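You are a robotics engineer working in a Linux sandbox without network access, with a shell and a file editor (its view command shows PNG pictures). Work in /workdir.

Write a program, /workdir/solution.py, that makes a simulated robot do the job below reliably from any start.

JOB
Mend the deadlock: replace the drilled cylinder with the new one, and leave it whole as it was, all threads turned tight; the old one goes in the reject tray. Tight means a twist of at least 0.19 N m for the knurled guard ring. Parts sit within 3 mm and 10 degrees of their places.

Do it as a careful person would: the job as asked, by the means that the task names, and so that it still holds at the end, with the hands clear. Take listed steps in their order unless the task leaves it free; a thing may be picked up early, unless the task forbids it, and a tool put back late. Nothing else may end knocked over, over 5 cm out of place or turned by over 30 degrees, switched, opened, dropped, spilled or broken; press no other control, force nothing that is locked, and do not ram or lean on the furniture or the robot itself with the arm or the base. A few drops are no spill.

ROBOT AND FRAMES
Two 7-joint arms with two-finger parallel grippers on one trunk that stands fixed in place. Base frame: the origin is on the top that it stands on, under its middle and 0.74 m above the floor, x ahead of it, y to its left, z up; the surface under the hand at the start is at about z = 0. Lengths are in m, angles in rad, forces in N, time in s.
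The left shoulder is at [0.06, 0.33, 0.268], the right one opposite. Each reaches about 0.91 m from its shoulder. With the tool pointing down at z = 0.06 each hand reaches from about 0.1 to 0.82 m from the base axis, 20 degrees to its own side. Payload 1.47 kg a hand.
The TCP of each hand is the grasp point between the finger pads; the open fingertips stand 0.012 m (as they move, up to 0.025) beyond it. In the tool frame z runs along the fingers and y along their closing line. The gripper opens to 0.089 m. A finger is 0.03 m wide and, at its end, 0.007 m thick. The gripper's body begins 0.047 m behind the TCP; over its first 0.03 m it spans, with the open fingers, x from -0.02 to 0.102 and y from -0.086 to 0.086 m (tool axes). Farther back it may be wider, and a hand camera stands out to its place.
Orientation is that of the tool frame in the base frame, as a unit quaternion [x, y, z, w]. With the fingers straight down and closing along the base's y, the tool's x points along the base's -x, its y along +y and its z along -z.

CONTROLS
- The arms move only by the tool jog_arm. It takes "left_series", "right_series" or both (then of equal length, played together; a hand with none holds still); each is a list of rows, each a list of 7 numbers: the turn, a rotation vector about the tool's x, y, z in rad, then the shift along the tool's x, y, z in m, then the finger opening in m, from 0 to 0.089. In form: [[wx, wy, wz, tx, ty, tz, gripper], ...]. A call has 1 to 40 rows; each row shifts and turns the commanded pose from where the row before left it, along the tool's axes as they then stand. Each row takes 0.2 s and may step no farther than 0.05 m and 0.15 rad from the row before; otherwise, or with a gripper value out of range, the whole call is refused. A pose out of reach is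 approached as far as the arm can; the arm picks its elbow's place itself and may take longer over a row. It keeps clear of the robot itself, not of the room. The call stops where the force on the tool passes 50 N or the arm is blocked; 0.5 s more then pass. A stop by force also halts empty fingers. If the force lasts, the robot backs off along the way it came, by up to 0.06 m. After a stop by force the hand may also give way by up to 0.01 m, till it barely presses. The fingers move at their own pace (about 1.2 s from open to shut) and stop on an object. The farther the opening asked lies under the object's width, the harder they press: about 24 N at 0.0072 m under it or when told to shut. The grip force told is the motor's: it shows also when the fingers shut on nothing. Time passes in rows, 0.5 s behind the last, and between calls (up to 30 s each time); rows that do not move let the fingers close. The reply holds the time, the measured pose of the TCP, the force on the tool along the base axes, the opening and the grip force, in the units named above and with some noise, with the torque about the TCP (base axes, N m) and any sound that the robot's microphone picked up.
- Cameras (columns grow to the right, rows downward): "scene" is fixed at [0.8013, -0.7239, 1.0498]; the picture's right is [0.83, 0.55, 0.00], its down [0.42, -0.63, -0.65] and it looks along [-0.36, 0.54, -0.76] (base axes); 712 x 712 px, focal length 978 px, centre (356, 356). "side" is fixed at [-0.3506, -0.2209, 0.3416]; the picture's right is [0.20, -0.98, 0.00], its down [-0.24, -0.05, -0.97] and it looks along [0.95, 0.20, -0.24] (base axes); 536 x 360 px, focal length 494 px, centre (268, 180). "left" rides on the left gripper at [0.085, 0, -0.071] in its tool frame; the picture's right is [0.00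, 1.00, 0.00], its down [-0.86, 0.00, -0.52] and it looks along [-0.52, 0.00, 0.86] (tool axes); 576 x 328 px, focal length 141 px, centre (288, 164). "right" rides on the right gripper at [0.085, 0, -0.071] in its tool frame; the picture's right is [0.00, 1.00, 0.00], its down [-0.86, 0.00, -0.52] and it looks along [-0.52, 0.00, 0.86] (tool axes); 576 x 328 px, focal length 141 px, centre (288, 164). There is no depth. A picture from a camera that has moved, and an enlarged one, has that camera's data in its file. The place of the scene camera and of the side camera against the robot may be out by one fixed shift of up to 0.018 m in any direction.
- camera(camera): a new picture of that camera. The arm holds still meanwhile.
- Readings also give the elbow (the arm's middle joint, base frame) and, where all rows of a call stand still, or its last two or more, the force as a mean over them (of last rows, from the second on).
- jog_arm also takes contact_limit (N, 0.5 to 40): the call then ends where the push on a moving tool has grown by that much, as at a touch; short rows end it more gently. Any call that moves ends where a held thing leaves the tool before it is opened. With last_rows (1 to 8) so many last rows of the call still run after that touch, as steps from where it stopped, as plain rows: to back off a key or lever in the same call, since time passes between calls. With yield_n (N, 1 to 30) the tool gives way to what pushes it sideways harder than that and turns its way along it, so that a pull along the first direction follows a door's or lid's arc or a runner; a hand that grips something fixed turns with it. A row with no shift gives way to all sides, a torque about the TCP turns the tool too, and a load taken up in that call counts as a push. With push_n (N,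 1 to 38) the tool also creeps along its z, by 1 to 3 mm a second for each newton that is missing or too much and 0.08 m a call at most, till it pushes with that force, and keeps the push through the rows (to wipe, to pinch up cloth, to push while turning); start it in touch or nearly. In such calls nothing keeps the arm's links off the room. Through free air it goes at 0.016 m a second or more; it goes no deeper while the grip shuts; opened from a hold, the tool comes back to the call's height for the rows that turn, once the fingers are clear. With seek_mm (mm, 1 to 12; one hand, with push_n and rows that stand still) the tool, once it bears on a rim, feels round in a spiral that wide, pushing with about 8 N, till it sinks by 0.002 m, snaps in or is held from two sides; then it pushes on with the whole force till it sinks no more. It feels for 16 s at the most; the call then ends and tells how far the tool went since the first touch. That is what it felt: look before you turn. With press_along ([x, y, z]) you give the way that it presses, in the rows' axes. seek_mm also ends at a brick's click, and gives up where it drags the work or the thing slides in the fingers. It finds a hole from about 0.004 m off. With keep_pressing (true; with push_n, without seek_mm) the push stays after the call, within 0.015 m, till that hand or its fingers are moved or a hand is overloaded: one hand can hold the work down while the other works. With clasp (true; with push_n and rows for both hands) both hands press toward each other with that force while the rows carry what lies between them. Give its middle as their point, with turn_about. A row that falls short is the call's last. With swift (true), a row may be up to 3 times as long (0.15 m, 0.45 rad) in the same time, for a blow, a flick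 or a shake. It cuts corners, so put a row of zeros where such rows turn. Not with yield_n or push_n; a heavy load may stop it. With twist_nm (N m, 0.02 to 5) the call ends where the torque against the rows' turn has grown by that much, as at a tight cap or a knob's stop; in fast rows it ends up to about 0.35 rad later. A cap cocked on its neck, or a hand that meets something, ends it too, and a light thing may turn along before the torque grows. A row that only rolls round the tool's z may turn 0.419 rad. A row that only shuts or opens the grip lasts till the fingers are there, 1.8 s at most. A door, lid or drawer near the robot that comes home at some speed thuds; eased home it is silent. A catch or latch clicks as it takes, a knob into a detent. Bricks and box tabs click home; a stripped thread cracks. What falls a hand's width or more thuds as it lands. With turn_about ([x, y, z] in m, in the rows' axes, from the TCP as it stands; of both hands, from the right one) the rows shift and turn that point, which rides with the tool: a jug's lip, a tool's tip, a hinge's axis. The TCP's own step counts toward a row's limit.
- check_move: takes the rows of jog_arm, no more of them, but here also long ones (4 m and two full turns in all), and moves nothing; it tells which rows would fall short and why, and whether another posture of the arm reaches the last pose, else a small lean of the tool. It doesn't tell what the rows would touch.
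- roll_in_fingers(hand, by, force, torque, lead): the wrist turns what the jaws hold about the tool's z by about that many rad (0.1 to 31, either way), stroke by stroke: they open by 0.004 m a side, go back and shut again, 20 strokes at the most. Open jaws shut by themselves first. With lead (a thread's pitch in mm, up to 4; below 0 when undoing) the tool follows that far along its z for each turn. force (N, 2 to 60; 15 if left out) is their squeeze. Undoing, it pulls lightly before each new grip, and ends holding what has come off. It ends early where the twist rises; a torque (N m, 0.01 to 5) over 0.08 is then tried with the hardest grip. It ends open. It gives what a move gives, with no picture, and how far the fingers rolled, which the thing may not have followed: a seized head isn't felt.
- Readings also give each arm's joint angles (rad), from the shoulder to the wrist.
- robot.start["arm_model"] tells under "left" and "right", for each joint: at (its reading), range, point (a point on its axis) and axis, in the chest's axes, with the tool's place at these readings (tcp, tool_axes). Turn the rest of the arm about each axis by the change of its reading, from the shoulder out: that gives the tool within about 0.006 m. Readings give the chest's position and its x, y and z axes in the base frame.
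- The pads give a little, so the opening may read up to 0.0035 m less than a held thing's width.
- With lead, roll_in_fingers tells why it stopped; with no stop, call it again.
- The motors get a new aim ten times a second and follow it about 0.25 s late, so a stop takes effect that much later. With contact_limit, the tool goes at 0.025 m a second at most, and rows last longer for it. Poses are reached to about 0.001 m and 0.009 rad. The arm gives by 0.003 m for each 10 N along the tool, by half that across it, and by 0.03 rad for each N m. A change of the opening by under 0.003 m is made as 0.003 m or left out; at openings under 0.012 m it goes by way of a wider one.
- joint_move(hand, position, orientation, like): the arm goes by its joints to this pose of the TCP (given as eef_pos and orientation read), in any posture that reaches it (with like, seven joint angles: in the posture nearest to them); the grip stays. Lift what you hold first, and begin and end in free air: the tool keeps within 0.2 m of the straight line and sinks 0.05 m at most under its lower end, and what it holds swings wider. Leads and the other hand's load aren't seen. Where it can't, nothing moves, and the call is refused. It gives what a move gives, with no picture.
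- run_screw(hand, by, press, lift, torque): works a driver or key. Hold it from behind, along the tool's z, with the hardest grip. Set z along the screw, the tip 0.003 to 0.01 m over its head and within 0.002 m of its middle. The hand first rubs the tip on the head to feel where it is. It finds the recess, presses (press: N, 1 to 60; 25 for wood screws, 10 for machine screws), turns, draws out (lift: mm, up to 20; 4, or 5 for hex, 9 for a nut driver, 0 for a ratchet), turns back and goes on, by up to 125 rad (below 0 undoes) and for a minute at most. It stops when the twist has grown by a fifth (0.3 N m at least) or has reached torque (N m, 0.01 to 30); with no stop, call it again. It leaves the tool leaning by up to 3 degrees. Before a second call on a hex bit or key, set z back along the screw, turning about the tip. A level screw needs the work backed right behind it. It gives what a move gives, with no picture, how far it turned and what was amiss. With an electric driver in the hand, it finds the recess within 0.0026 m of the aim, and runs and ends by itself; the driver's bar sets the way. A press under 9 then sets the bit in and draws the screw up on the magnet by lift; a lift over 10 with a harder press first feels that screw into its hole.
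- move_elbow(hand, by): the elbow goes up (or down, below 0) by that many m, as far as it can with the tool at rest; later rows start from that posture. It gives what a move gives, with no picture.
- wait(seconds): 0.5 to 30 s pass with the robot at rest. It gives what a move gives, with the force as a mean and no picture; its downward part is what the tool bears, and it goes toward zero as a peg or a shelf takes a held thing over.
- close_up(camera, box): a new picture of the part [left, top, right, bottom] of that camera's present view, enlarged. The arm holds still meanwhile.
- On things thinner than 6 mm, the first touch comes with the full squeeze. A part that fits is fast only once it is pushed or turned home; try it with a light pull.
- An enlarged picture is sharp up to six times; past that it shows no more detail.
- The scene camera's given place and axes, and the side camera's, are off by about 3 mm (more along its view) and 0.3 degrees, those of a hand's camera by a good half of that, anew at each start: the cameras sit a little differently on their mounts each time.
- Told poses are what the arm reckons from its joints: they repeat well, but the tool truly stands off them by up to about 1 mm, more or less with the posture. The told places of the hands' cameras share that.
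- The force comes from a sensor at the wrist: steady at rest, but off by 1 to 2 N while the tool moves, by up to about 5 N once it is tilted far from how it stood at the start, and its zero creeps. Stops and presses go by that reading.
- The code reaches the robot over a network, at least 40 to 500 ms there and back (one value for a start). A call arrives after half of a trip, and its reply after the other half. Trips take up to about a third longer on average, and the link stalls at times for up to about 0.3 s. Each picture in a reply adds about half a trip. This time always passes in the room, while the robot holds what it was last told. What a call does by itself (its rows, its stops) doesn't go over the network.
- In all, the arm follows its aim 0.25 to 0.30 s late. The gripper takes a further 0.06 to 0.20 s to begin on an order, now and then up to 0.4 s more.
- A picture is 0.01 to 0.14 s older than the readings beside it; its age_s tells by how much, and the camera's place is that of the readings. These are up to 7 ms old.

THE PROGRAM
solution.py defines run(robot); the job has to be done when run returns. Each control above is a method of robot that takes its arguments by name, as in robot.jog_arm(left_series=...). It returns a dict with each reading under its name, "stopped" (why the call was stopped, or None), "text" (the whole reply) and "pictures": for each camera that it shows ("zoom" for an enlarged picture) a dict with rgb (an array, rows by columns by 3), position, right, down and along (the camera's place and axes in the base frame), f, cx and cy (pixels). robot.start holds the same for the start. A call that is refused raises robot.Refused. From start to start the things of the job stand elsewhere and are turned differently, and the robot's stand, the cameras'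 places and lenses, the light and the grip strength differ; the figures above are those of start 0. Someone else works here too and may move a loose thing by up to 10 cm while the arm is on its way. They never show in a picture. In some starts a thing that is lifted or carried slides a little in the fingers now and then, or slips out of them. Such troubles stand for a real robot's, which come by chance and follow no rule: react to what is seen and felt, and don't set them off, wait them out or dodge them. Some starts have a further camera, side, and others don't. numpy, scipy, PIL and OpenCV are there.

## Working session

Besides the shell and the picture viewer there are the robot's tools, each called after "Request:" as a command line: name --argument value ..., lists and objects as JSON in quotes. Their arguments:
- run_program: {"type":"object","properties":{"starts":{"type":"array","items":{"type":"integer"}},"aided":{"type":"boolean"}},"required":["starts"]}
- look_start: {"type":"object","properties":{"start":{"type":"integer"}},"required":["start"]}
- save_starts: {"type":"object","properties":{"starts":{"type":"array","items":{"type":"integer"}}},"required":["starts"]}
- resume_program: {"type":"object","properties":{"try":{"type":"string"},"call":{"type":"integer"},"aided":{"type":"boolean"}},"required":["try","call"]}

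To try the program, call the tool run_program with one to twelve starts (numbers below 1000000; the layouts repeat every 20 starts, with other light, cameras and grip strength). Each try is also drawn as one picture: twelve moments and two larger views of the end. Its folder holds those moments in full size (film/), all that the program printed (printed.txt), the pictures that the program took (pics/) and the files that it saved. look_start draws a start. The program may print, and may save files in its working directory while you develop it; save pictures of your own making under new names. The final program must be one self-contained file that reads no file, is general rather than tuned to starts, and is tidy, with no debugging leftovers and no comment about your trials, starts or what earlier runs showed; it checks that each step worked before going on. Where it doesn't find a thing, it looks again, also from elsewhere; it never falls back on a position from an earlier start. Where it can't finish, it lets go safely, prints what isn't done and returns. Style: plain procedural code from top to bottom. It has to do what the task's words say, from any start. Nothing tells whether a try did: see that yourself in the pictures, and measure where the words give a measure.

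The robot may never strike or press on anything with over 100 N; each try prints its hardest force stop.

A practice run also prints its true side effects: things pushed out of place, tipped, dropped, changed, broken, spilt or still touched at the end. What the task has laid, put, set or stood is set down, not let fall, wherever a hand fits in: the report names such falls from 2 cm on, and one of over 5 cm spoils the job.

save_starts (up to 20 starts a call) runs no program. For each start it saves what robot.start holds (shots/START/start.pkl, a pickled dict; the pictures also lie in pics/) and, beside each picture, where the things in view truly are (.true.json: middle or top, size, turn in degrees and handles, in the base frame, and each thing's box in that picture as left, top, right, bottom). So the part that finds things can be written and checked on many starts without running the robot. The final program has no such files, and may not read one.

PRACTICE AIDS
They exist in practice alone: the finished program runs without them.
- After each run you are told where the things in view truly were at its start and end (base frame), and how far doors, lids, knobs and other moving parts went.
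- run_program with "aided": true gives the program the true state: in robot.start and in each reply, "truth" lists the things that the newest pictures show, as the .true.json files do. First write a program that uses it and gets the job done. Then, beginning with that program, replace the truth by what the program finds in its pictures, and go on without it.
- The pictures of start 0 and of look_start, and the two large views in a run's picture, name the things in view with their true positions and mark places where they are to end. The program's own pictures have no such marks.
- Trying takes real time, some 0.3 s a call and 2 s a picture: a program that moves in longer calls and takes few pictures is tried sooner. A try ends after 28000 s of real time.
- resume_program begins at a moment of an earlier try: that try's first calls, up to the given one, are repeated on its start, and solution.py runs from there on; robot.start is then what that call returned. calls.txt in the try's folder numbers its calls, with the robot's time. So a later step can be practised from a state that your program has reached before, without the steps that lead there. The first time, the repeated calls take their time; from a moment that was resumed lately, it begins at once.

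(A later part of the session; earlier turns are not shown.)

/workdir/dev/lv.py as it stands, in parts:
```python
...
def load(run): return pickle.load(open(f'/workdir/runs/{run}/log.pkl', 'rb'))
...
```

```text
truly, at the end (base frame, m): new cylinder middle [0.04, 0.053, 0.02], turned 177.0 degrees; knurled guard ring middle [0.2, 0.15, 0.059], turned -90.0 degrees; drilled cylinder middle [0.198, 0.15, 0.05], turned -90.0 degrees; door scrap top [0.195, 0.35, 0.004], turned -90.0 degrees; door viewer box middle [0.655, -0.4, 0.04], turned -83.0 degrees; reject tray middle [0.195, 0.35, 0.015], turned -90.0 degrees
 
 100.1  jog l 1  [ 92.2  75.8 125.3] F [-0.2, -0.1, -0.6] Tz 0.01 w 0.0597 0.0 q7 1.443 
 100.1    plan_grip [65.5 65.2 38.8] wrist -1.09 lean 0.90 BLOCKED
the arm fell short (out of reach); trying again
 102.5  jog l 1  [ 91.1  73.4 125. ] F [0.1, -0.3, 0.1] Tz 0.01 w 0.0885 0.1 q7 1.365 
 102.5    plan_grip [65.5 65.2 38.8] wrist -1.09 lean 0.90 BLOCKED
the arm fell short (out of reach); trying again
 104.2  jog l 1  [ 90.5  72.6 126.1] F [0.1, -0.3, 0.0] Tz 0.0 w 0.0885 0.1 q7 1.342 
 104.2    plan_grip [65.5 65.2 38.8] wrist -1.09 lean 0.90 BLOCKED
the arm fell short (out of reach); trying again
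 106.0  jog l 1  [ 90.9  71.2 126.1] F [0.0, 0.1, 0.1] Tz -0.01 w 0.0885 0.0 q7 1.314 
 106.0    plan_grip [65.5 65.2 38.8] wrist -1.09 lean 0.90 BLOCKED
the arm fell short (out of reach); trying again
 107.8  jog l 1  [ 90.2  70.8 126.9] F [-0.2, 0.0, 0.0] Tz 0.02 w 0.0885 0.0 q7 1.302 
 107.8    plan_grip [65.5 65.2 38.8] wrist -1.09 lean 0.90 BLOCKED
the arm fell short (out of reach); trying again
 109.5  jog l 1  [ 89.5  69.5 127.7] F [-0.1, -0.7, -0.2] Tz 0.02 w 0.0885 0.0 q7 1.279 
 109.5    plan_grip [65.5 65.2 38.8] wrist -1.09 lean 0.90 BLOCKED
the arm fell short (out of reach); trying again
 111.3  jog l 1  [ 89.5  68.1 127.9] F [-0.2, 0.0, -0.2] Tz 0.01 w 0.0885 0.1 q7 1.271 
 111.3    plan_grip [65.5 65.2 38.8] wrist -1.09 lean 0.90 BLOCKED
the arm fell short (out of reach); trying again
 113.0  jog l 1  [ 89.2  67.2 127.7] F [-0.2, -0.2, 0.2] Tz 0.02 w 0.0885 0.0 q7 1.246 
 113.0    plan_grip [65.5 65.2 38.8] wrist -1.09 lean 0.90 BLOCKED
the arm fell short (out of reach); trying again
 114.8  jog l 1  [ 88.6  66.4 129. ] F [0.1, -0.5, 0.2] Tz 0.0 w 0.0885 0.1 q7 1.225 
 114.8    plan_grip [65.5 65.2 38.8] wrist -1.09 lean 0.90 BLOCKED
the arm fell short (out of reach); trying again
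 116.6  jog l 1  [ 88.1  65.8 128.7] F [-0.2, -0.2, 0.0] Tz 0.01 w 0.0885 0.1 q7 1.203 
 116.6    plan_grip [65.5 65.2 38.8] wrist -1.09 lean 0.90 BLOCKED
the arm fell short (out of reach); trying again
 118.4  jog l 1  [ 87.7  63.8 129.3] F [0.0, -0.2, 0.1] Tz 0.0 w 0.0885 0.0 q7 1.183 
 118.4    plan_grip [65.5 65.2 38.8] wrist -1.09 lean 0.90 BLOCKED
the arm fell short (out of reach); trying again
 120.1  jog l 1  [ 87.2  62.8 129.4] F [-0.3, -0.3, 0.5] Tz 0.03 w 0.0885 0.0 q7 1.159 
 120.1 FAILED the new cylinder could not be brought to the lock ([0.04, 0.053, 0.02], 177.0, 0)
 120.9  jog l 1  [ 87.3  62.8 129.3] F [-0.2, -0.2, 0.4] Tz 0.02 w 0.0885 0.1 q7 1.159

start 37: the program ran to its end; ended at 705 s after 324 calls; force stops 0; side effects: none; picture: runs/012_start37/film.png
truly, at the start (base frame, m): new cylinder middle [0.194, -0.009, 0.02], turned 96.0 degrees; knurled guard ring middle [0.25, 0.15, 0.059], turned -90.0 degrees; drilled cylinder middle [0.249, 0.15, 0.05], turned -90.0 degrees; door scrap top [0.245, 0.35, 0.004], turned -90.0 degrees; reject tray middle [0.245, 0.35, 0.015], turned -90.0 degrees; leaflet middle [0.548, 0.266, 0.133], turned -108.0 degrees
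truly, at the end (base frame, m): new cylinder middle [0.194, -0.01, 0.02], turned 94.0 degrees; hardened steel collar middle [0.228, 0.004, 0.019], turned -126.0 degrees; knurled guard ring middle [0.375, 0.3, 0.015], turned -45.0 degrees; drilled cylinder middle [0.249, 0.15, 0.05], turned -90.0 degrees; door scrap top [0.245, 0.35, 0.004], turned -90.0 degrees; reject tray middle [0.245, 0.35, 0.015], turned -90.0 degrees; leaflet middle [0.548, 0.266, 0.133], turned -108.0 degrees

 606.2   fit study collar s=0.47 [196.8  89.   55.2] dir 179.7 tilt 69.5 ERR [-31.2  85.   36.2] yaw -126.0 tilt 90 n=982 3.2s
 606.2 PICK collar lock
 606.2    plan_grip [193.3  89.   72.6] wrist -2.08 lean -0.20
 618.9  jog l 9 {'contact_limit': 6} [193.1  89.3  71.9] F [0.2, 0.0, 0.6] Tz -0.01 w 0.0536 0.0 q7 -1.37 
 620.4  jog l 1  [193.1  89.3  72. ] F [0.1, -0.4, 0.5] Tz 0.0 w 0.0247 0.0 q7 -1.37 
the fingers did not find the collar; trying again
 621.7  jog l 1  [193.1  89.3  72. ] F [0.1, -0.2, 0.5] Tz 0.0 w 0.0408 0.0 q7 -1.37 
 623.0 LOOK_AROUND [196.8  89.   55.2] 0.04
 632.9   fit study collar s=0.51 [196.8  89.   54.9] dir -179.6 tilt 69.5 ERR [-31.2  85.   35.9] yaw -126.0 tilt 90 n=982 2.7s
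 632.9 PICK collar lock
 632.9    plan_grip [193.3  88.9  72.6] wrist -2.07 lean -0.20
 644.8  jog l 9 {'contact_limit': 6} [193.5  89.1  71.7] F [0.1, -0.2, 0.3] Tz 0.0 w 0.0541 0.0 q7 -1.393 
 646.3  jog l 1  [193.6  88.9  71.9] F [0.1, -0.2, 0.1] Tz 0.0 w 0.0247 0.2 q7 -1.393 
the fingers did not find the collar; trying again
 647.5  jog l 1  [193.6  88.9  71.9] F [0.0, -0.2, 0.1] Tz 0.0 w 0.0408 0.1 q7 -1.393 
 648.8 LOOK_AROUND [196.8  89.   54.9] 0.04
 658.7   fit study collar s=0.52 [198.1  91.9  58.9] dir -179.6 tilt 69.5 ERR [-29.9  87.9  39.9] yaw -126.0 tilt 90 n=982 3.4s
 658.7 PICK collar lock
 658.7    plan_grip [195.4  91.8  72.6] wrist -2.08 lean -0.20
 671.1  jog l 9 {'contact_limit': 6} [195.   91.9  71.9] F [0.1, -0.4, 0.7] Tz 0.01 w 0.0536 0.1 q7 -1.433 
 672.4  jog l 1  [195.   92.   71.8] F [0.1, -0.1, 0.6] Tz 0.0 w 0.0244 0.0 q7 -1.435 
the fingers did not find the collar; trying again
 673.7  jog l 1  [195.   92.   71.8] F [0.1, -0.2, 0.7] Tz 0.0 w 0.0403 0.1 q7 -1.433 
 675.0 LOOK_AROUND [198.1  91.9  58.9] 0.04
 685.0   fit study collar s=0.51 [197.3  92.2  56.1] dir -179.6 tilt 69.5 ERR [-30.7  88.2  37.1] yaw -126.0 tilt 90 n=982 4.0s
 685.0 PICK collar lock
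 685.0    plan_grip [194.   92.1  72.6] wrist -2.08 lean -0.20
 698.3  jog l 9 {'contact_limit': 6} [194.4  91.8  72.6] F [0.2, -0.4, 0.1] Tz 0.01 w 0.0536 0.0 q7 -1.475 
 699.6  jog l 1  [194.3  91.8  72.7] F [0.5, -0.3, 0.6] Tz 0.01 w 0.0244 0.0 q7 -1.463 
the fingers did not find the collar; trying again
 700.9  jog l 1  [194.3  91.8  72.7] F [0.4, -0.1, 0.4] Tz 0.0 w 0.0403 0.1 q7 -1.463 
 702.2 FAILED the collar could not be brought to the lock ([0.228, 0.004, 0.019], -126.0, 90)
 703.5  jog l 1  [194.7  92.2 124.7] F [0.5, -0.1, 0.2] Tz -0.01 w 0.0603 0.0 q7 -1.536
```

```bash
cd /workdir; for s in 20 22 25 28 30 31; do echo == $s; awk '/DROP/{p=1} p{print} /fell short/{n++; if(n>=2) exit}' runs/012_start$s/printed.txt | grep -E 'DROP|READY|plan_|^the |study|spot_part|contact_limit|glance' | tail -14 | sed 's/F \[.*w 0/w 0/; s/n=[0-9]* [0-9.]*s$//' | cut -c1-170; done
```

```text
== 20
 123.6 DROP guard ring free u 0.100 v -0.159 lean 0.88
 142.1   fit study guard ring s=0.59 [ 574.9 -209.2   15.4] dir 31.7 tilt 0.4 ERR [-0.1 -1.2  0.4] yaw -165.0 tilt 0 
 142.1    plan_grip [ 574.9 -209.2   25.9] wrist 0.70 lean 0.00
the arm fell short (out of reach); trying again
 148.6    plan_grip [ 574.9 -209.2   25.9] wrist 0.70 lean 0.00
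the arm fell short (out of reach); trying again
== 22
 121.5 DROP guard ring top u -0.036 v -0.049 lean 0.54
the arm fell short (out of reach); trying again
 127.8 READY guard ring after 1 s ([0.284, -0.211, 0.101], -173.0, 0)
 127.8 DROP guard ring case u 0.026 v -0.087 lean 0.89
the arm fell short (out of reach); trying again
== 25
 323.0    plan_grip [ 460.7 -380.8   40.2] wrist 0.59 lean -0.50
 334.4  jog r 16 {'contact_limit': 6} [ 461.4 -380.3   39.7] w 0.07 0.0 q7 -0.641 
 337.4    plan_release [ 475.5 -364.    26.1] wrist 0.82 lean 0.95
 346.5  jog r 20 {'contact_limit': 3} [ 476.4 -362.8   25.2] w 0.0549 28.1 q7 -2.166 stopped in row 20 (right hand): the force on the tool changed by as much as was asked
 349.7    plan_grip [ 484.1 -355.3   25.2] wrist 0.80 lean 0.00
 352.2   fit glance guard ring s=0.64 [ 484.  -356.    14.9] dir 0.0 tilt 0.0 ERR [-1.   0.  -0.1] yaw 57.0 tilt 0 
 352.2    plan_grip [ 483.9 -356.    25.2] wrist 0.80 lean 0.00
 359.0  jog r 19 {'contact_limit': 6} [ 483.7 -355.9   25.9] w 0.0703 0.0 q7 -1.082 
 364.9 READY guard ring after 123 s ([0.282, -0.282, 0.101], 72.0, 0)
 364.9 DROP guard ring case u -0.053 v -0.064 lean 0.50
 372.9    plan_grip [ 203.7 -289.7   71.6] wrist -0.10 lean -0.30
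the arm fell short (stopped in row 3 (right hand): the arm was blocked (arm near the robot's body); the commanded pose is now the measured one); trying again
 375.4    plan_grip [ 203.7 -289.7   71.6] wrist -0.10 lean -0.30
the arm fell short (out of reach); trying again
== 28
  67.6 DROP new cylinder gap u -0.102 v -0.035 lean -0.39
  72.5    plan_grip [ 257.1 -235.2   50. ] wrist 2.10 lean 0.00
  74.6   fit glance new cylinder s=0.29 [ 258.8 -243.3   10. ] dir 0.0 tilt 0.0 ERR [ 4.8 -3.3 -4. ] yaw 48.0 tilt 90 
  85.4   fit spot_part new cylinder s=0.55 [ 254.9 -238.5   17.7] dir 136.4 tilt 90.4 ERR [0.9 1.5 3.7] yaw 48.0 tilt 90 
  96.4   fit study new cylinder s=0.49 [ 254.7 -238.7   17.9] dir 137.1 tilt 86.0 ERR [0.7 1.3 3.9] yaw 48.0 tilt 90 
  96.4    plan_grip [ 257.6 -241.4   30.5] wrist 1.97 lean 0.30 BLOCKED
  96.4    plan_grip [ 255.7 -239.2   28.9] wrist 2.20 lean 0.10
 102.9  jog r 18 {'contact_limit': 6} [ 255.5 -239.8   50.5] w 0.0633 0.0 q7 -2.56 stopped in row 15 (right hand): the force on the tool changed by as much as was asked
the fingers met something on their way to the new cylinder; trying again
 105.6    plan_grip [ 243.7 -225.9   42.7] wrist -1.38 lean 0.60
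the arm fell short (out of reach); trying again
 111.6    plan_grip [ 243.7 -225.9   42.7] wrist -1.38 lean 0.60
the arm fell short (out of reach); trying again
== 30
 103.5    plan_grip [249.5  25.3  45.2] wrist -2.10 lean 0.00
 105.2   fit glance new cylinder s=0.24 [257.9  32.3  11.8] dir 0.0 tilt 0.0 ERR [ 4.9  7.3 -2.2] yaw -173.0 tilt 90 
 116.4   fit spot_part new cylinder s=0.52 [253.9  25.8  18.2] dir 94.8 tilt 94.4 ERR [0.9 0.8 4.2] yaw -173.0 tilt 90 
 129.3   fit study new cylinder s=0.52 [254.9  25.8  17.9] dir 96.1 tilt 87.7 ERR [1.9 0.8 3.9] yaw -173.0 tilt 90 
 129.3    plan_grip [254.2  33.1  31.4] wrist -0.47 lean 0.50
 138.2  jog l 17 {'contact_limit': 6} [254.   33.1  29.9] w 0.0432 0.1 q7 -1.108 
 141.0    plan_release [251.9   7.9  26.2] wrist -0.82 lean 0.54
 146.7  jog l 13 {'contact_limit': 3} [251.4   7.2  29.2] w 0.0324 28.0 q7 -1.489 stopped in row 13 (left hand): the force on the tool changed by as much as was asked
 162.3   fit study new cylinder s=0.55 [251.8  -0.8  17.5] dir 74.7 tilt 91.8 ERR [1.8 0.2 3.5] yaw 164.0 tilt 90 
 162.3    plan_grip [255.8  13.9  29.6] wrist -0.82 lean 0.90
 173.3  jog l 18 {'contact_limit': 6} [254.8  13.1  35.8] w 0.0432 0.1 q7 1.025 stopped in row 18 (left hand): the force on the tool changed by as much as was asked
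the fingers met something on their way to the new cylinder; trying again
the arm fell short (out of reach); trying again
the arm fell short (out of reach); trying again
== 31
 139.9    plan_grip [163.3   5.4  27.7] wrist -0.83 lean 0.90
 154.7   fit glance guard ring s=0.29 [156.3 -10.7  20.5] dir 0.0 tilt 0.0 ERR [ 1.3 -2.7  5.5] yaw -126.0 tilt 180 
 165.9   fit study guard ring s=0.47 [155.5  -8.2  15.2] dir 180.0 tilt 179.6 ERR [ 0.5 -0.2  0.2] yaw -126.0 tilt 180 
 165.9    plan_grip [155.2 -17.5  28.8] wrist -0.29 lean -0.60
 175.5  jog l 18 {'contact_limit': 6} [155.5 -17.7  28.1] w 0.0698 0.1 q7 2.513 
 178.4    plan_release [276.3 -12.4  37.5] wrist -0.62 lean 0.95
 187.1  jog l 19 {'contact_limit': 3} [275.  -12.5  41.6] w 0.0565 27.8 q7 0.03 stopped in row 19 (left hand): the force on the tool changed by as much as was asked
 200.9   fit study guard ring s=0.37 [271.5 -25.4  29.3] dir -93.8 tilt 89.4 ERR [ 0.5 -0.4  1.3] yaw 176.0 tilt 90 
 200.9    plan_grip [271.2 -31.1  39.8] wrist -0.59 lean -0.50
 210.7  jog l 15 {'contact_limit': 6} [271.6 -30.8  39. ] w 0.0698 0.0 q7 2.133 
 213.4    plan_release [293.2 -30.5  24.4] wrist 1.62 lean 0.95
the arm fell short (out of reach); trying again
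 217.0    plan_release [293.2 -30.5  24.4] wrist 1.62 lean 0.95
the arm fell short (out of reach); trying again
```

```bash
cd /workdir && cat dev/kin.py; python - <<'EOF'
import pickle
s=pickle.load(open('shots/0/start.pkl','rb'))
for h in ('left','right'):
    m=s['arm_model'][h]; print(h, {k:v for k,v in m.items() if k!='joints'})
    for j in m.get('joints',[]): print(j)
EOF
```

```text
import numpy as np, pickle
from scipy.spatial.transform import Rotation as Rot
from scipy.optimize import least_squares
st=pickle.load(open('/workdir/shots/0/start.pkl','rb'))
def down(yaw): return Rot.from_euler('z', yaw).as_matrix() @ np.diag([-1.0, 1.0, -1.0])
def fk(m,q,chest=np.array([0,0,0.268])):
    R=np.eye(3);t=np.zeros(3);pts=[];ax=[]
    for i in range(7):
        a=np.array(m['axis'][i]);a/=np.linalg.norm(a);p=np.array(m['point'][i])
        pts.append(R@p+t+chest);ax.append(R@a)
        Ri=Rot.from_rotvec(a*(q[i]-m['at'][i])).as_matrix()
        t=t+R@(p-Ri@p);R=R@Ri
    return R@np.array(m['tcp'])+t+chest,R@np.array(m['tool_axes']).T,np.array(pts),np.array(ax)
if __name__=='__main__':
    np.set_printoptions(precision=4,suppress=True)
    for h in('left','right'):
        m=st['arm_model'][h]
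        p,R,pts,ax=fk(m,np.zeros(7)); print(h,p,'\n',R,'\n',pts,'\n',ax)
    m=st['arm_model']['right']
    print(fk(m,[1.986, -1.412, -1.363, 2.63, -1.314, 1.531, -2.44])[:2])
    for h,sy in(('right',-0.33),('left',0.33)):
      m=st['arm_model'][h]; lo,hi=np.array(m['range']).T
      for z in (0.025,0.055,0.08,0.12,0.2):
        for r in (0.1,0.12,0.14,0.16,0.18,0.2,0.22,0.25):
            best=None
            def f(x):
                q=np.array([0,x[0],0,x[1],0,x[2],0]);p,R,_,_=fk(m,q)
                return [p[0]-0.06-r,p[2]-z,R[0,2]]
            s=least_squares(f,[-0.4,2.9,0.6]); print(h,z,r,s.x,round(s.cost,8))
      break
    for s in range(20):
        d=pickle.load(open(f'/workdir/shots/{s}/start.pkl','rb')); print(s,d['left_joint angles'],d['right_joint angles'])
left {'at': [0.47264, -0.10681, 0.03491, 2.0279, 0.00384, 1.22086, -2.63615], 'range': [[-3.05433, 3.05433], [-2.02458, 2.05949], [-3.05433, 3.05433], [-0.05236, 3.15905], [-3.05433, 3.05433], [-1.65806, 3.10669], [-3.05433, 3.05433]], 'point': [[0.06, 0.33, 0.0], [0.06, 0.33, 0.0], [0.0322, 0.3442, 0.2914], [0.0778, 0.3188, 0.297], [0.3823, 0.1498, 0.2522], [0.3823, 0.1498, 0.2522], [0.4487, 0.1129, 0.1552]], 'axis': [[0.0, 0.0, -1.0], [0.4553, 0.8904, 0.0], [0.095, -0.0486, -0.9943], [0.4859, 0.874, 0.0037], [-0.8216, 0.4553, 0.3432], [0.4848, 0.8747, 0.0001], [0.0003, -0.0002, 1.0]], 'slides': [False, False, False, False, False, False, False], 'tcp': [0.4487, 0.113, 0.0054], 'tool_axes': [[-1.0, 0.0006, 0.0003], [0.0006, 1.0, 0.0002], [-0.0003, 0.0002, -1.0]]}
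right {'at': [1.32488, -0.69743, -0.74421, 2.13855, -0.45029, 1.55648, -2.42461], 'range': [[-3.05433, 3.05433], [-2.02458, 2.05949], [-3.05433, 3.05433], [-0.05236, 3.15905], [-3.05433, 3.05433], [-1.65806, 3.10669], [-3.05433, 3.05433]], 'point': [[0.06, -0.33, 0.0], [0.06, -0.33, 0.0], [0.0142, -0.5125, 0.2246], [0.0559, -0.4925, 0.2494], [0.3369, -0.2922, 0.3145], [0.3369, -0.2922, 0.3145], [0.3943, -0.2423, 0.2175]], 'axis': [[0.0, 0.0, 1.0], [-0.9699, 0.2435, 0.0], [-0.1564, -0.623, 0.7665], [-0.5871, 0.6827, 0.4351], [0.7538, 0.657, -0.0138], [-0.6571, 0.7538, -0.0002], [0.0004, 0.0002, -1.0]], 'slides': [False, False, False, False, False, False, False], 'tcp': [0.3943, -0.2423, 0.0677], 'tool_axes': [[-1.0, 0.0, -0.0004], [0.0, 1.0, 0.0002], [0.0004, 0.0002, -1.0]]}
```

```bash
cd /workdir && ls && cat build.sh && wc -l src/* && cat src/a_see.py
```

```text
build.sh
dev
pics
runs
shots
solution.py
src
start0
#!/bin/sh
cd /workdir
if [ "$1" = final ]; then cat src/a_see.py src/b_act.py > solution.py; else cat src/a_see.py src/b_act.py src/z_debug.py $2 > solution.py; fi
python -c "import solution" && wc -l solution.py
  272 src/a_see.py
  798 src/b_act.py
   65 src/z_debug.py
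 1135 total
"""Mend the deadlock: guard ring and collar off, drilled cylinder into the tray, new one in, all back and tight.

A pose is six numbers: a place and a direction. The direction is the axis of a round part, or the long
side of a flat thing. Things are found by matching their outlines to the edges in the hand camera's pictures.
"""
import itertools
from types import SimpleNamespace

import cv2
import numpy as np
from scipy.spatial.transform import Rotation

UP = np.array([0.0, 0.0, 1.0])
SHOULDERS = {'left': np.array([0.06, 0.33, 0.0]), 'right': np.array([0.06, -0.33, 0.0])}
CASE_TOP, BOSS_TOP, BORE, TRAY_FLOOR = 0.044, 0.053, 0.0152, 0.004
HOVER = 0.115  # height of the empty hand between things
TIGHT = 0.19  # N m
BLOCKED = 40  # the cost of a pose of the hand that runs into something
PLAY = 0.007  # between each open finger and a part
WRIST_RANGE = 2.4  # either way from the camera standing on the far side of the hand
LEAN_RANGE = (-0.6, 0.95)  # camera low, camera high

# Round parts. face, back: rims (radius, height over the middle) seen at each end. seat: height of the middle
# in the lock. depth: from the grasp point to the middle. tips: how far the shut fingers reach past that point.
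RING = SimpleNamespace(name='guard ring', radius=0.028, half=0.0147, seat=0.059, depth=0.0105, tips=0.0216,
                       face=[(0.013, 0.0147), (0.025, 0.0135)], back=[(0.023, 0.0147), (0.028, 0.0147)])
COLLAR = SimpleNamespace(name='collar', radius=0.020, half=0.0075, seat=0.0605, depth=0.0185, tips=0.0236,
                         face=[(0.016, 0.0075), (0.0189, 0.0075)], back=[(0.016, 0.0075), (0.0189, 0.0075)])
OLD = SimpleNamespace(name='drilled cylinder', radius=0.0145, half=0.020, seat=0.0504, depth=0.030, tips=0.0247,
                      face=[(0.0137, 0.020)], back=[(0.0137, 0.020)])
NEW = SimpleNamespace(**{**vars(OLD), 'name': 'new cylinder'})
PARTS = (RING, COLLAR, OLD, NEW)

S = SimpleNamespace()  # the robot, its last reply and what is known of the bench


class Setback(Exception):
    """A step went wrong in a way that another look and another try may mend."""


class Unfinished(Exception):
    """The job cannot be carried on."""


# ---------------------------------------------------------------- geometry

def unit(angle):
    return np.stack([np.cos(angle), np.sin(angle), 0 * angle], -1)


def bearing(vector):
    return np.arctan2(vector[..., 1], vector[..., 0])


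def wrap(angle):
    return (angle + np.pi) % (2 * np.pi) - np.pi


def normal(vector):
    return vector / np.linalg.norm(vector, axis=-1, keepdims=True)


def apart(a, b):
    return np.linalg.norm(a[..., :2] - b[..., :2], axis=-1)


def at(point, height):
    return np.array([point[0], point[1], height])


def local(pose, points):
    """Points in the frame of a flat thing: along its long side, across it and up."""
    return (points[..., :3] - pose[:3]) @ np.stack([pose[3:], np.cross(UP, pose[3:]), UP], 1)


def disc(middle, radius, step):
    ticks = np.arange(-int(radius / step), int(radius / step) + 1) * step
    shifts = np.stack(np.meshgrid(ticks, ticks, [0.0]), -1).reshape(-1, 3)
    return middle[:3] + shifts[np.linalg.norm(shifts, axis=1) <= radius]


def poses_of(places, directions):
    places, directions = np.reshape(places, (-1, 3)), np.reshape(directions, (-1, 3))
    return np.hstack([np.repeat(places, len(directions), 0), np.tile(directions, (len(places), 1))])


def rectangle(u0, u1, v0, v1, z):
    return [(u0, v0, z), (u1, v0, z), (u1, v1, z), (u0, v1, z), (u0, v0, z)]


def circle(u, v, z, radius):
    return np.array([u, v, z]) + radius * unit(np.linspace(0, 2 * np.pi, 17))


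def drawing(name, spacing, *lines):
    """A flat thing, as points with the pieces of line that they stand for."""
    points, pieces = [], []
    for line in lines:
        for a, b in zip(np.array(line)[:-1], np.array(line)[1:]):
            count = int(np.ceil(np.linalg.norm(b - a) / spacing))
            points += [a + (b - a) * (k + 0.5) / count for k in range(count)]
            pieces += [(b - a) / count] * count
    return SimpleNamespace(name=name, points=np.array(points), pieces=np.array(pieces))


# The case is drawn about its boss, whose notch points to its right; the keyed face is drawn the same way round.
CASE = drawing('lock', 0.015, rectangle(-0.075, 0.095, -0.065, 0.065, CASE_TOP),
               rectangle(0.039, 0.087, -0.056, -0.030, CASE_TOP), circle(0, 0, 0.0725, 0.0255), circle(0, 0, 0.0737, 0.013))
TRAY = drawing('reject tray', 0.012, rectangle(-0.065, 0.065, -0.055, 0.055, 0.03), rectangle(-0.062, 0.062, -0.052, 0.052, 0.03))
LEAFLET = drawing('leaflet', 0.02, [(-0.21, 0.149, 0.265), (-0.21, 0, 0), (0.21, 0, 0), (0.21, 0.149, 0.265)])
KEYWAY = np.array([(0.0002, -0.0012, 0), (-0.0005, -0.0042, 0), (0.0007, -0.0068, 0), (0.0001, -0.0098, 0)])
KEY_FACE = drawing('keyway', 0.001, KEYWAY - [0.0005, 0, 0], KEYWAY + [0.0005, 0, 0], circle(0, -0.004, 0, 0.0066))


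# ---------------------------------------------------------------- matching outlines to pictures

def project(view, points):
    d = points - view.position
    scale = view.f / np.maximum(d @ view.along, 1e-3)
    return np.stack([view.cx + scale * (d @ view.right), view.cy + scale * (d @ view.down)], -1) - 0.5


def sample(image, pixels):
    """The image at these pixels, and zero outside it."""
    flat = np.clip(pixels, -9, 9999).reshape(-1, 2).astype(np.float32)
    rows = np.resize(flat, (len(flat) // 1000 + 1, 1000, 2))
    found = cv2.remap(image, rows, None, cv2.INTER_LINEAR).reshape((-1,) + image.shape[2:])
    return found[:len(flat)].reshape(pixels.shape[:-1] + image.shape[2:])


def make_view(picture):
    """A picture with its camera, its colours as logarithms, and its thinned edges as doubled-angle vectors."""
    view = SimpleNamespace(**{key: np.array(picture[key], float) for key in ('position', 'right', 'down', 'along', 'f', 'cx', 'cy')})
    view.colour = cv2.GaussianBlur(np.log(np.asarray(picture['rgb'], np.float32) + 20), (0, 0), 1.1)
    gx, gy = cv2.Sobel(view.colour, -1, 1, 0), cv2.Sobel(view.colour, -1, 0, 1)
    doubled = np.dstack([(gx * gx - gy * gy).sum(2), 2 * (gx * gy).sum(2)])
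    power = np.linalg.norm(doubled, axis=2)
    across = unit(bearing(doubled) / 2)[..., :2]
    grid = np.indices(power.shape)[::-1].transpose(1, 2, 0)
    crest = (power >= sample(power, grid + across)) & (power > sample(power, grid - across))
    view.edges = (doubled * (crest / (power + 0.03 + 8 * np.median(power)))[..., None]).astype(np.float32)
    view.widened = {}
    return view


def widened_edges(view, pixels):
    level = round(2 * np.log2(max(pixels, 1.0)))
    if level not in view.widened:
        sigma = 2 ** (level / 2)
        wide = cv2.GaussianBlur(view.edges, (0, 0), sigma) * (2.5 * sigma)
        view.widened[level] = wide / np.maximum(np.linalg.norm(wide, axis=2, keepdims=True), 1)
    return view.widened[level]


def outline(thing, poses, eye):
    """Points on the edges of a thing in each pose as seen from the eye, and the piece of edge at each."""
    middle, axis = poses[:, None, :3], normal(poses[:, None, 3:])
    if thing not in PARTS:
        axes = np.concatenate([axis, np.cross(UP, axis), UP + 0 * axis], 1)
        return middle + thing.points @ axes, thing.pieces @ axes
    rise = ((eye - middle) * axis).sum(-1, keepdims=True)
    front = eye - middle - rise * axis
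    graze = np.arccos(np.minimum(thing.radius / np.linalg.norm(front, axis=-1, keepdims=True), 1))
    front, axis = normal(front), axis * np.sign(rise)
    side = np.cross(axis, front)
    whole = np.linspace(0, 2 * np.pi, 28, endpoint=False)[None, :, None]
    arcs = [(np.where(rise > 0, face[0], back[0]), np.where(rise > 0, face[1], back[1]), whole)
            for face, back in zip(thing.face, thing.back)]
    in_boss = (apart(middle, S.lock)[..., None] < 0.008) & (thing.radius < BORE)
    foot = np.maximum(0.0008 - thing.half, in_boss * BOSS_TOP - middle[..., 2:])
    arcs.append((thing.radius, foot, graze * np.linspace(-0.9, 0.9, 10)[:, None]))
    points, pieces = [], []
    for radius, height, angle in arcs:
        points.append(middle + height * axis + radius * (np.cos(angle) * front + np.sin(angle) * side))
        pieces.append(radius * (angle[:, 1:2] - angle[:, :1]) * (np.cos(angle) * side - np.sin(angle) * front))
    heights = foot + (thing.half - foot) * np.linspace(0.1, 0.8, 6)[:, None]
    for sign in (-1, 1):
        points.append(middle + heights * axis + thing.radius * (np.cos(graze) * front + sign * np.sin(graze) * side))
        pieces.append(0.14 * (thing.half - foot) * axis + 0 * heights)
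    return np.concatenate(points, 1), np.concatenate(pieces, 1)


def match(thing, poses, views, slack):
    """For each pose, the share of the outline that has an edge of the same direction within the slack."""
    total = 0
    for view in views:
        points, pieces = outline(thing, poses, view.position)
        pixels = project(view, points)
        dx, dy = np.moveaxis(project(view, points + 0.01 * pieces) - pixels, -1, 0)
        length = np.hypot(dx, dy) + 1e-9
        distance = np.linalg.norm(poses[:, :3].mean(0) - view.position)
        edge = sample(widened_edges(view, slack * view.f / distance), pixels)
        agreement = (edge[..., 0] * (dy * dy - dx * dx) - edge[..., 1] * 2 * dx * dy) / length ** 2
        weight = np.linalg.norm(pieces, axis=-1)
        total = total + (np.maximum(agreement, 0) * weight).sum(1) / weight.sum(1)
    return total / len(views)


def refine(thing, pose, views, freedom, step, slack):
    """Climbs from a pose to the best match nearby; freedom(pose) lists the ways in which it may change."""
    while step > slack / 3:
        for _ in range(6):
            ways = np.array(freedom(pose))
            trials = pose + step * np.array(list(itertools.product((0, -1, 1), repeat=len(ways)))) @ ways
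            scores = match(thing, trials, views, max(step, slack))
            best = np.argmax(scores)
            pose = np.r_[trials[best, :3], normal(trials[best, 3:])]
            if best == 0:
                break
        step /= 1.6
    return pose, scores[best]


def fit(thing, poses, views, freedom, step, slack, tries=4):
    """The best pose and its score, refined from the most promising of the given poses, which lie a step apart."""
    if not len(poses):
        return None, 0.0
    scores = np.concatenate([match(thing, poses[k:k + 2000], views, step) for k in range(0, len(poses), 2000)])
    results = []
    while len(results) < tries and scores.max() >= 0:
        best = poses[np.argmax(scores)]
        results.append(refine(thing, best, views, freedom, max(0.7 * step, slack), slack))
        scores[(np.linalg.norm(poses[:, :3] - best[:3], axis=1) < 2.1 * step) & (poses[:, 3:] @ best[3:] > 0.8)] = -1
    return max(results, key=lambda result: result[1])


def shift(direction):
    return np.r_[direction, 0, 0, 0]


def sliding(pose):
    return [shift([1, 0, 0]), shift([0, 1, 0])]


def turning(size):
    """Freedom of a flat thing of about this size."""
    return lambda pose: sliding(pose) + [np.r_[0, 0, 0, np.cross(UP, pose[3:]) / size]]


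def standing(view):
    """Freedom of an upright part whose height is in doubt, as seen in one view."""
    return lambda pose: sliding(pose) + [shift(2 * normal(pose[:3] - view.position))]


def tumbling(pose):
    first = normal(np.cross(pose[3:], np.eye(3)[np.argmin(np.abs(pose[3:]))]))
    return sliding(pose) + [shift(UP), np.r_[0, 0, 0, 60 * first], np.r_[0, 0, 0, 60 * np.cross(pose[3:], first)]]


def yellowness(views, points):
    """How yellow these points look, on average over the views that show them."""
    red, green, blue = np.moveaxis(np.array([sample(view.colour, project(view, points)) for view in views]), -1, 0)
    shown = blue > 2.9
    return (np.minimum(red - blue, 2.5 * (green - blue)) * shown).sum(0) / np.maximum(shown.sum(0), 1)


def red_patches(views):
    """Places where the views agree on a crimson patch of the case's size, the likeliest first."""
    step = 0.005
    grid = np.stack(np.meshgrid(np.arange(-0.1, 0.85, step), np.arange(-0.8, 0.8, step), [CASE_TOP]), -1)[:, :, 0]
    votes = 0
    for view in views:
        red, green, blue = np.moveaxis(view.colour, 2, 0)
        purple = red + blue - 2 * green
        crimson = np.clip((purple - np.median(purple) - 0.28) / 0.2, 0, 1) * (red - green > 0.25) * (red > blue)
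        flat = sample(crimson.astype(np.float32), project(view, grid))
        votes = votes + np.maximum(cv2.GaussianBlur(flat, (0, 0), 0.06 / step) - cv2.GaussianBlur(flat, (0, 0), 0.14 / step), 0)
    places = []
    while votes.max() > 0.08:
        places.append(at(grid[np.unravel_index(np.argmax(votes), votes.shape)], 0))
        votes[apart(grid, places[-1]) < 0.15] = 0
    return places
```

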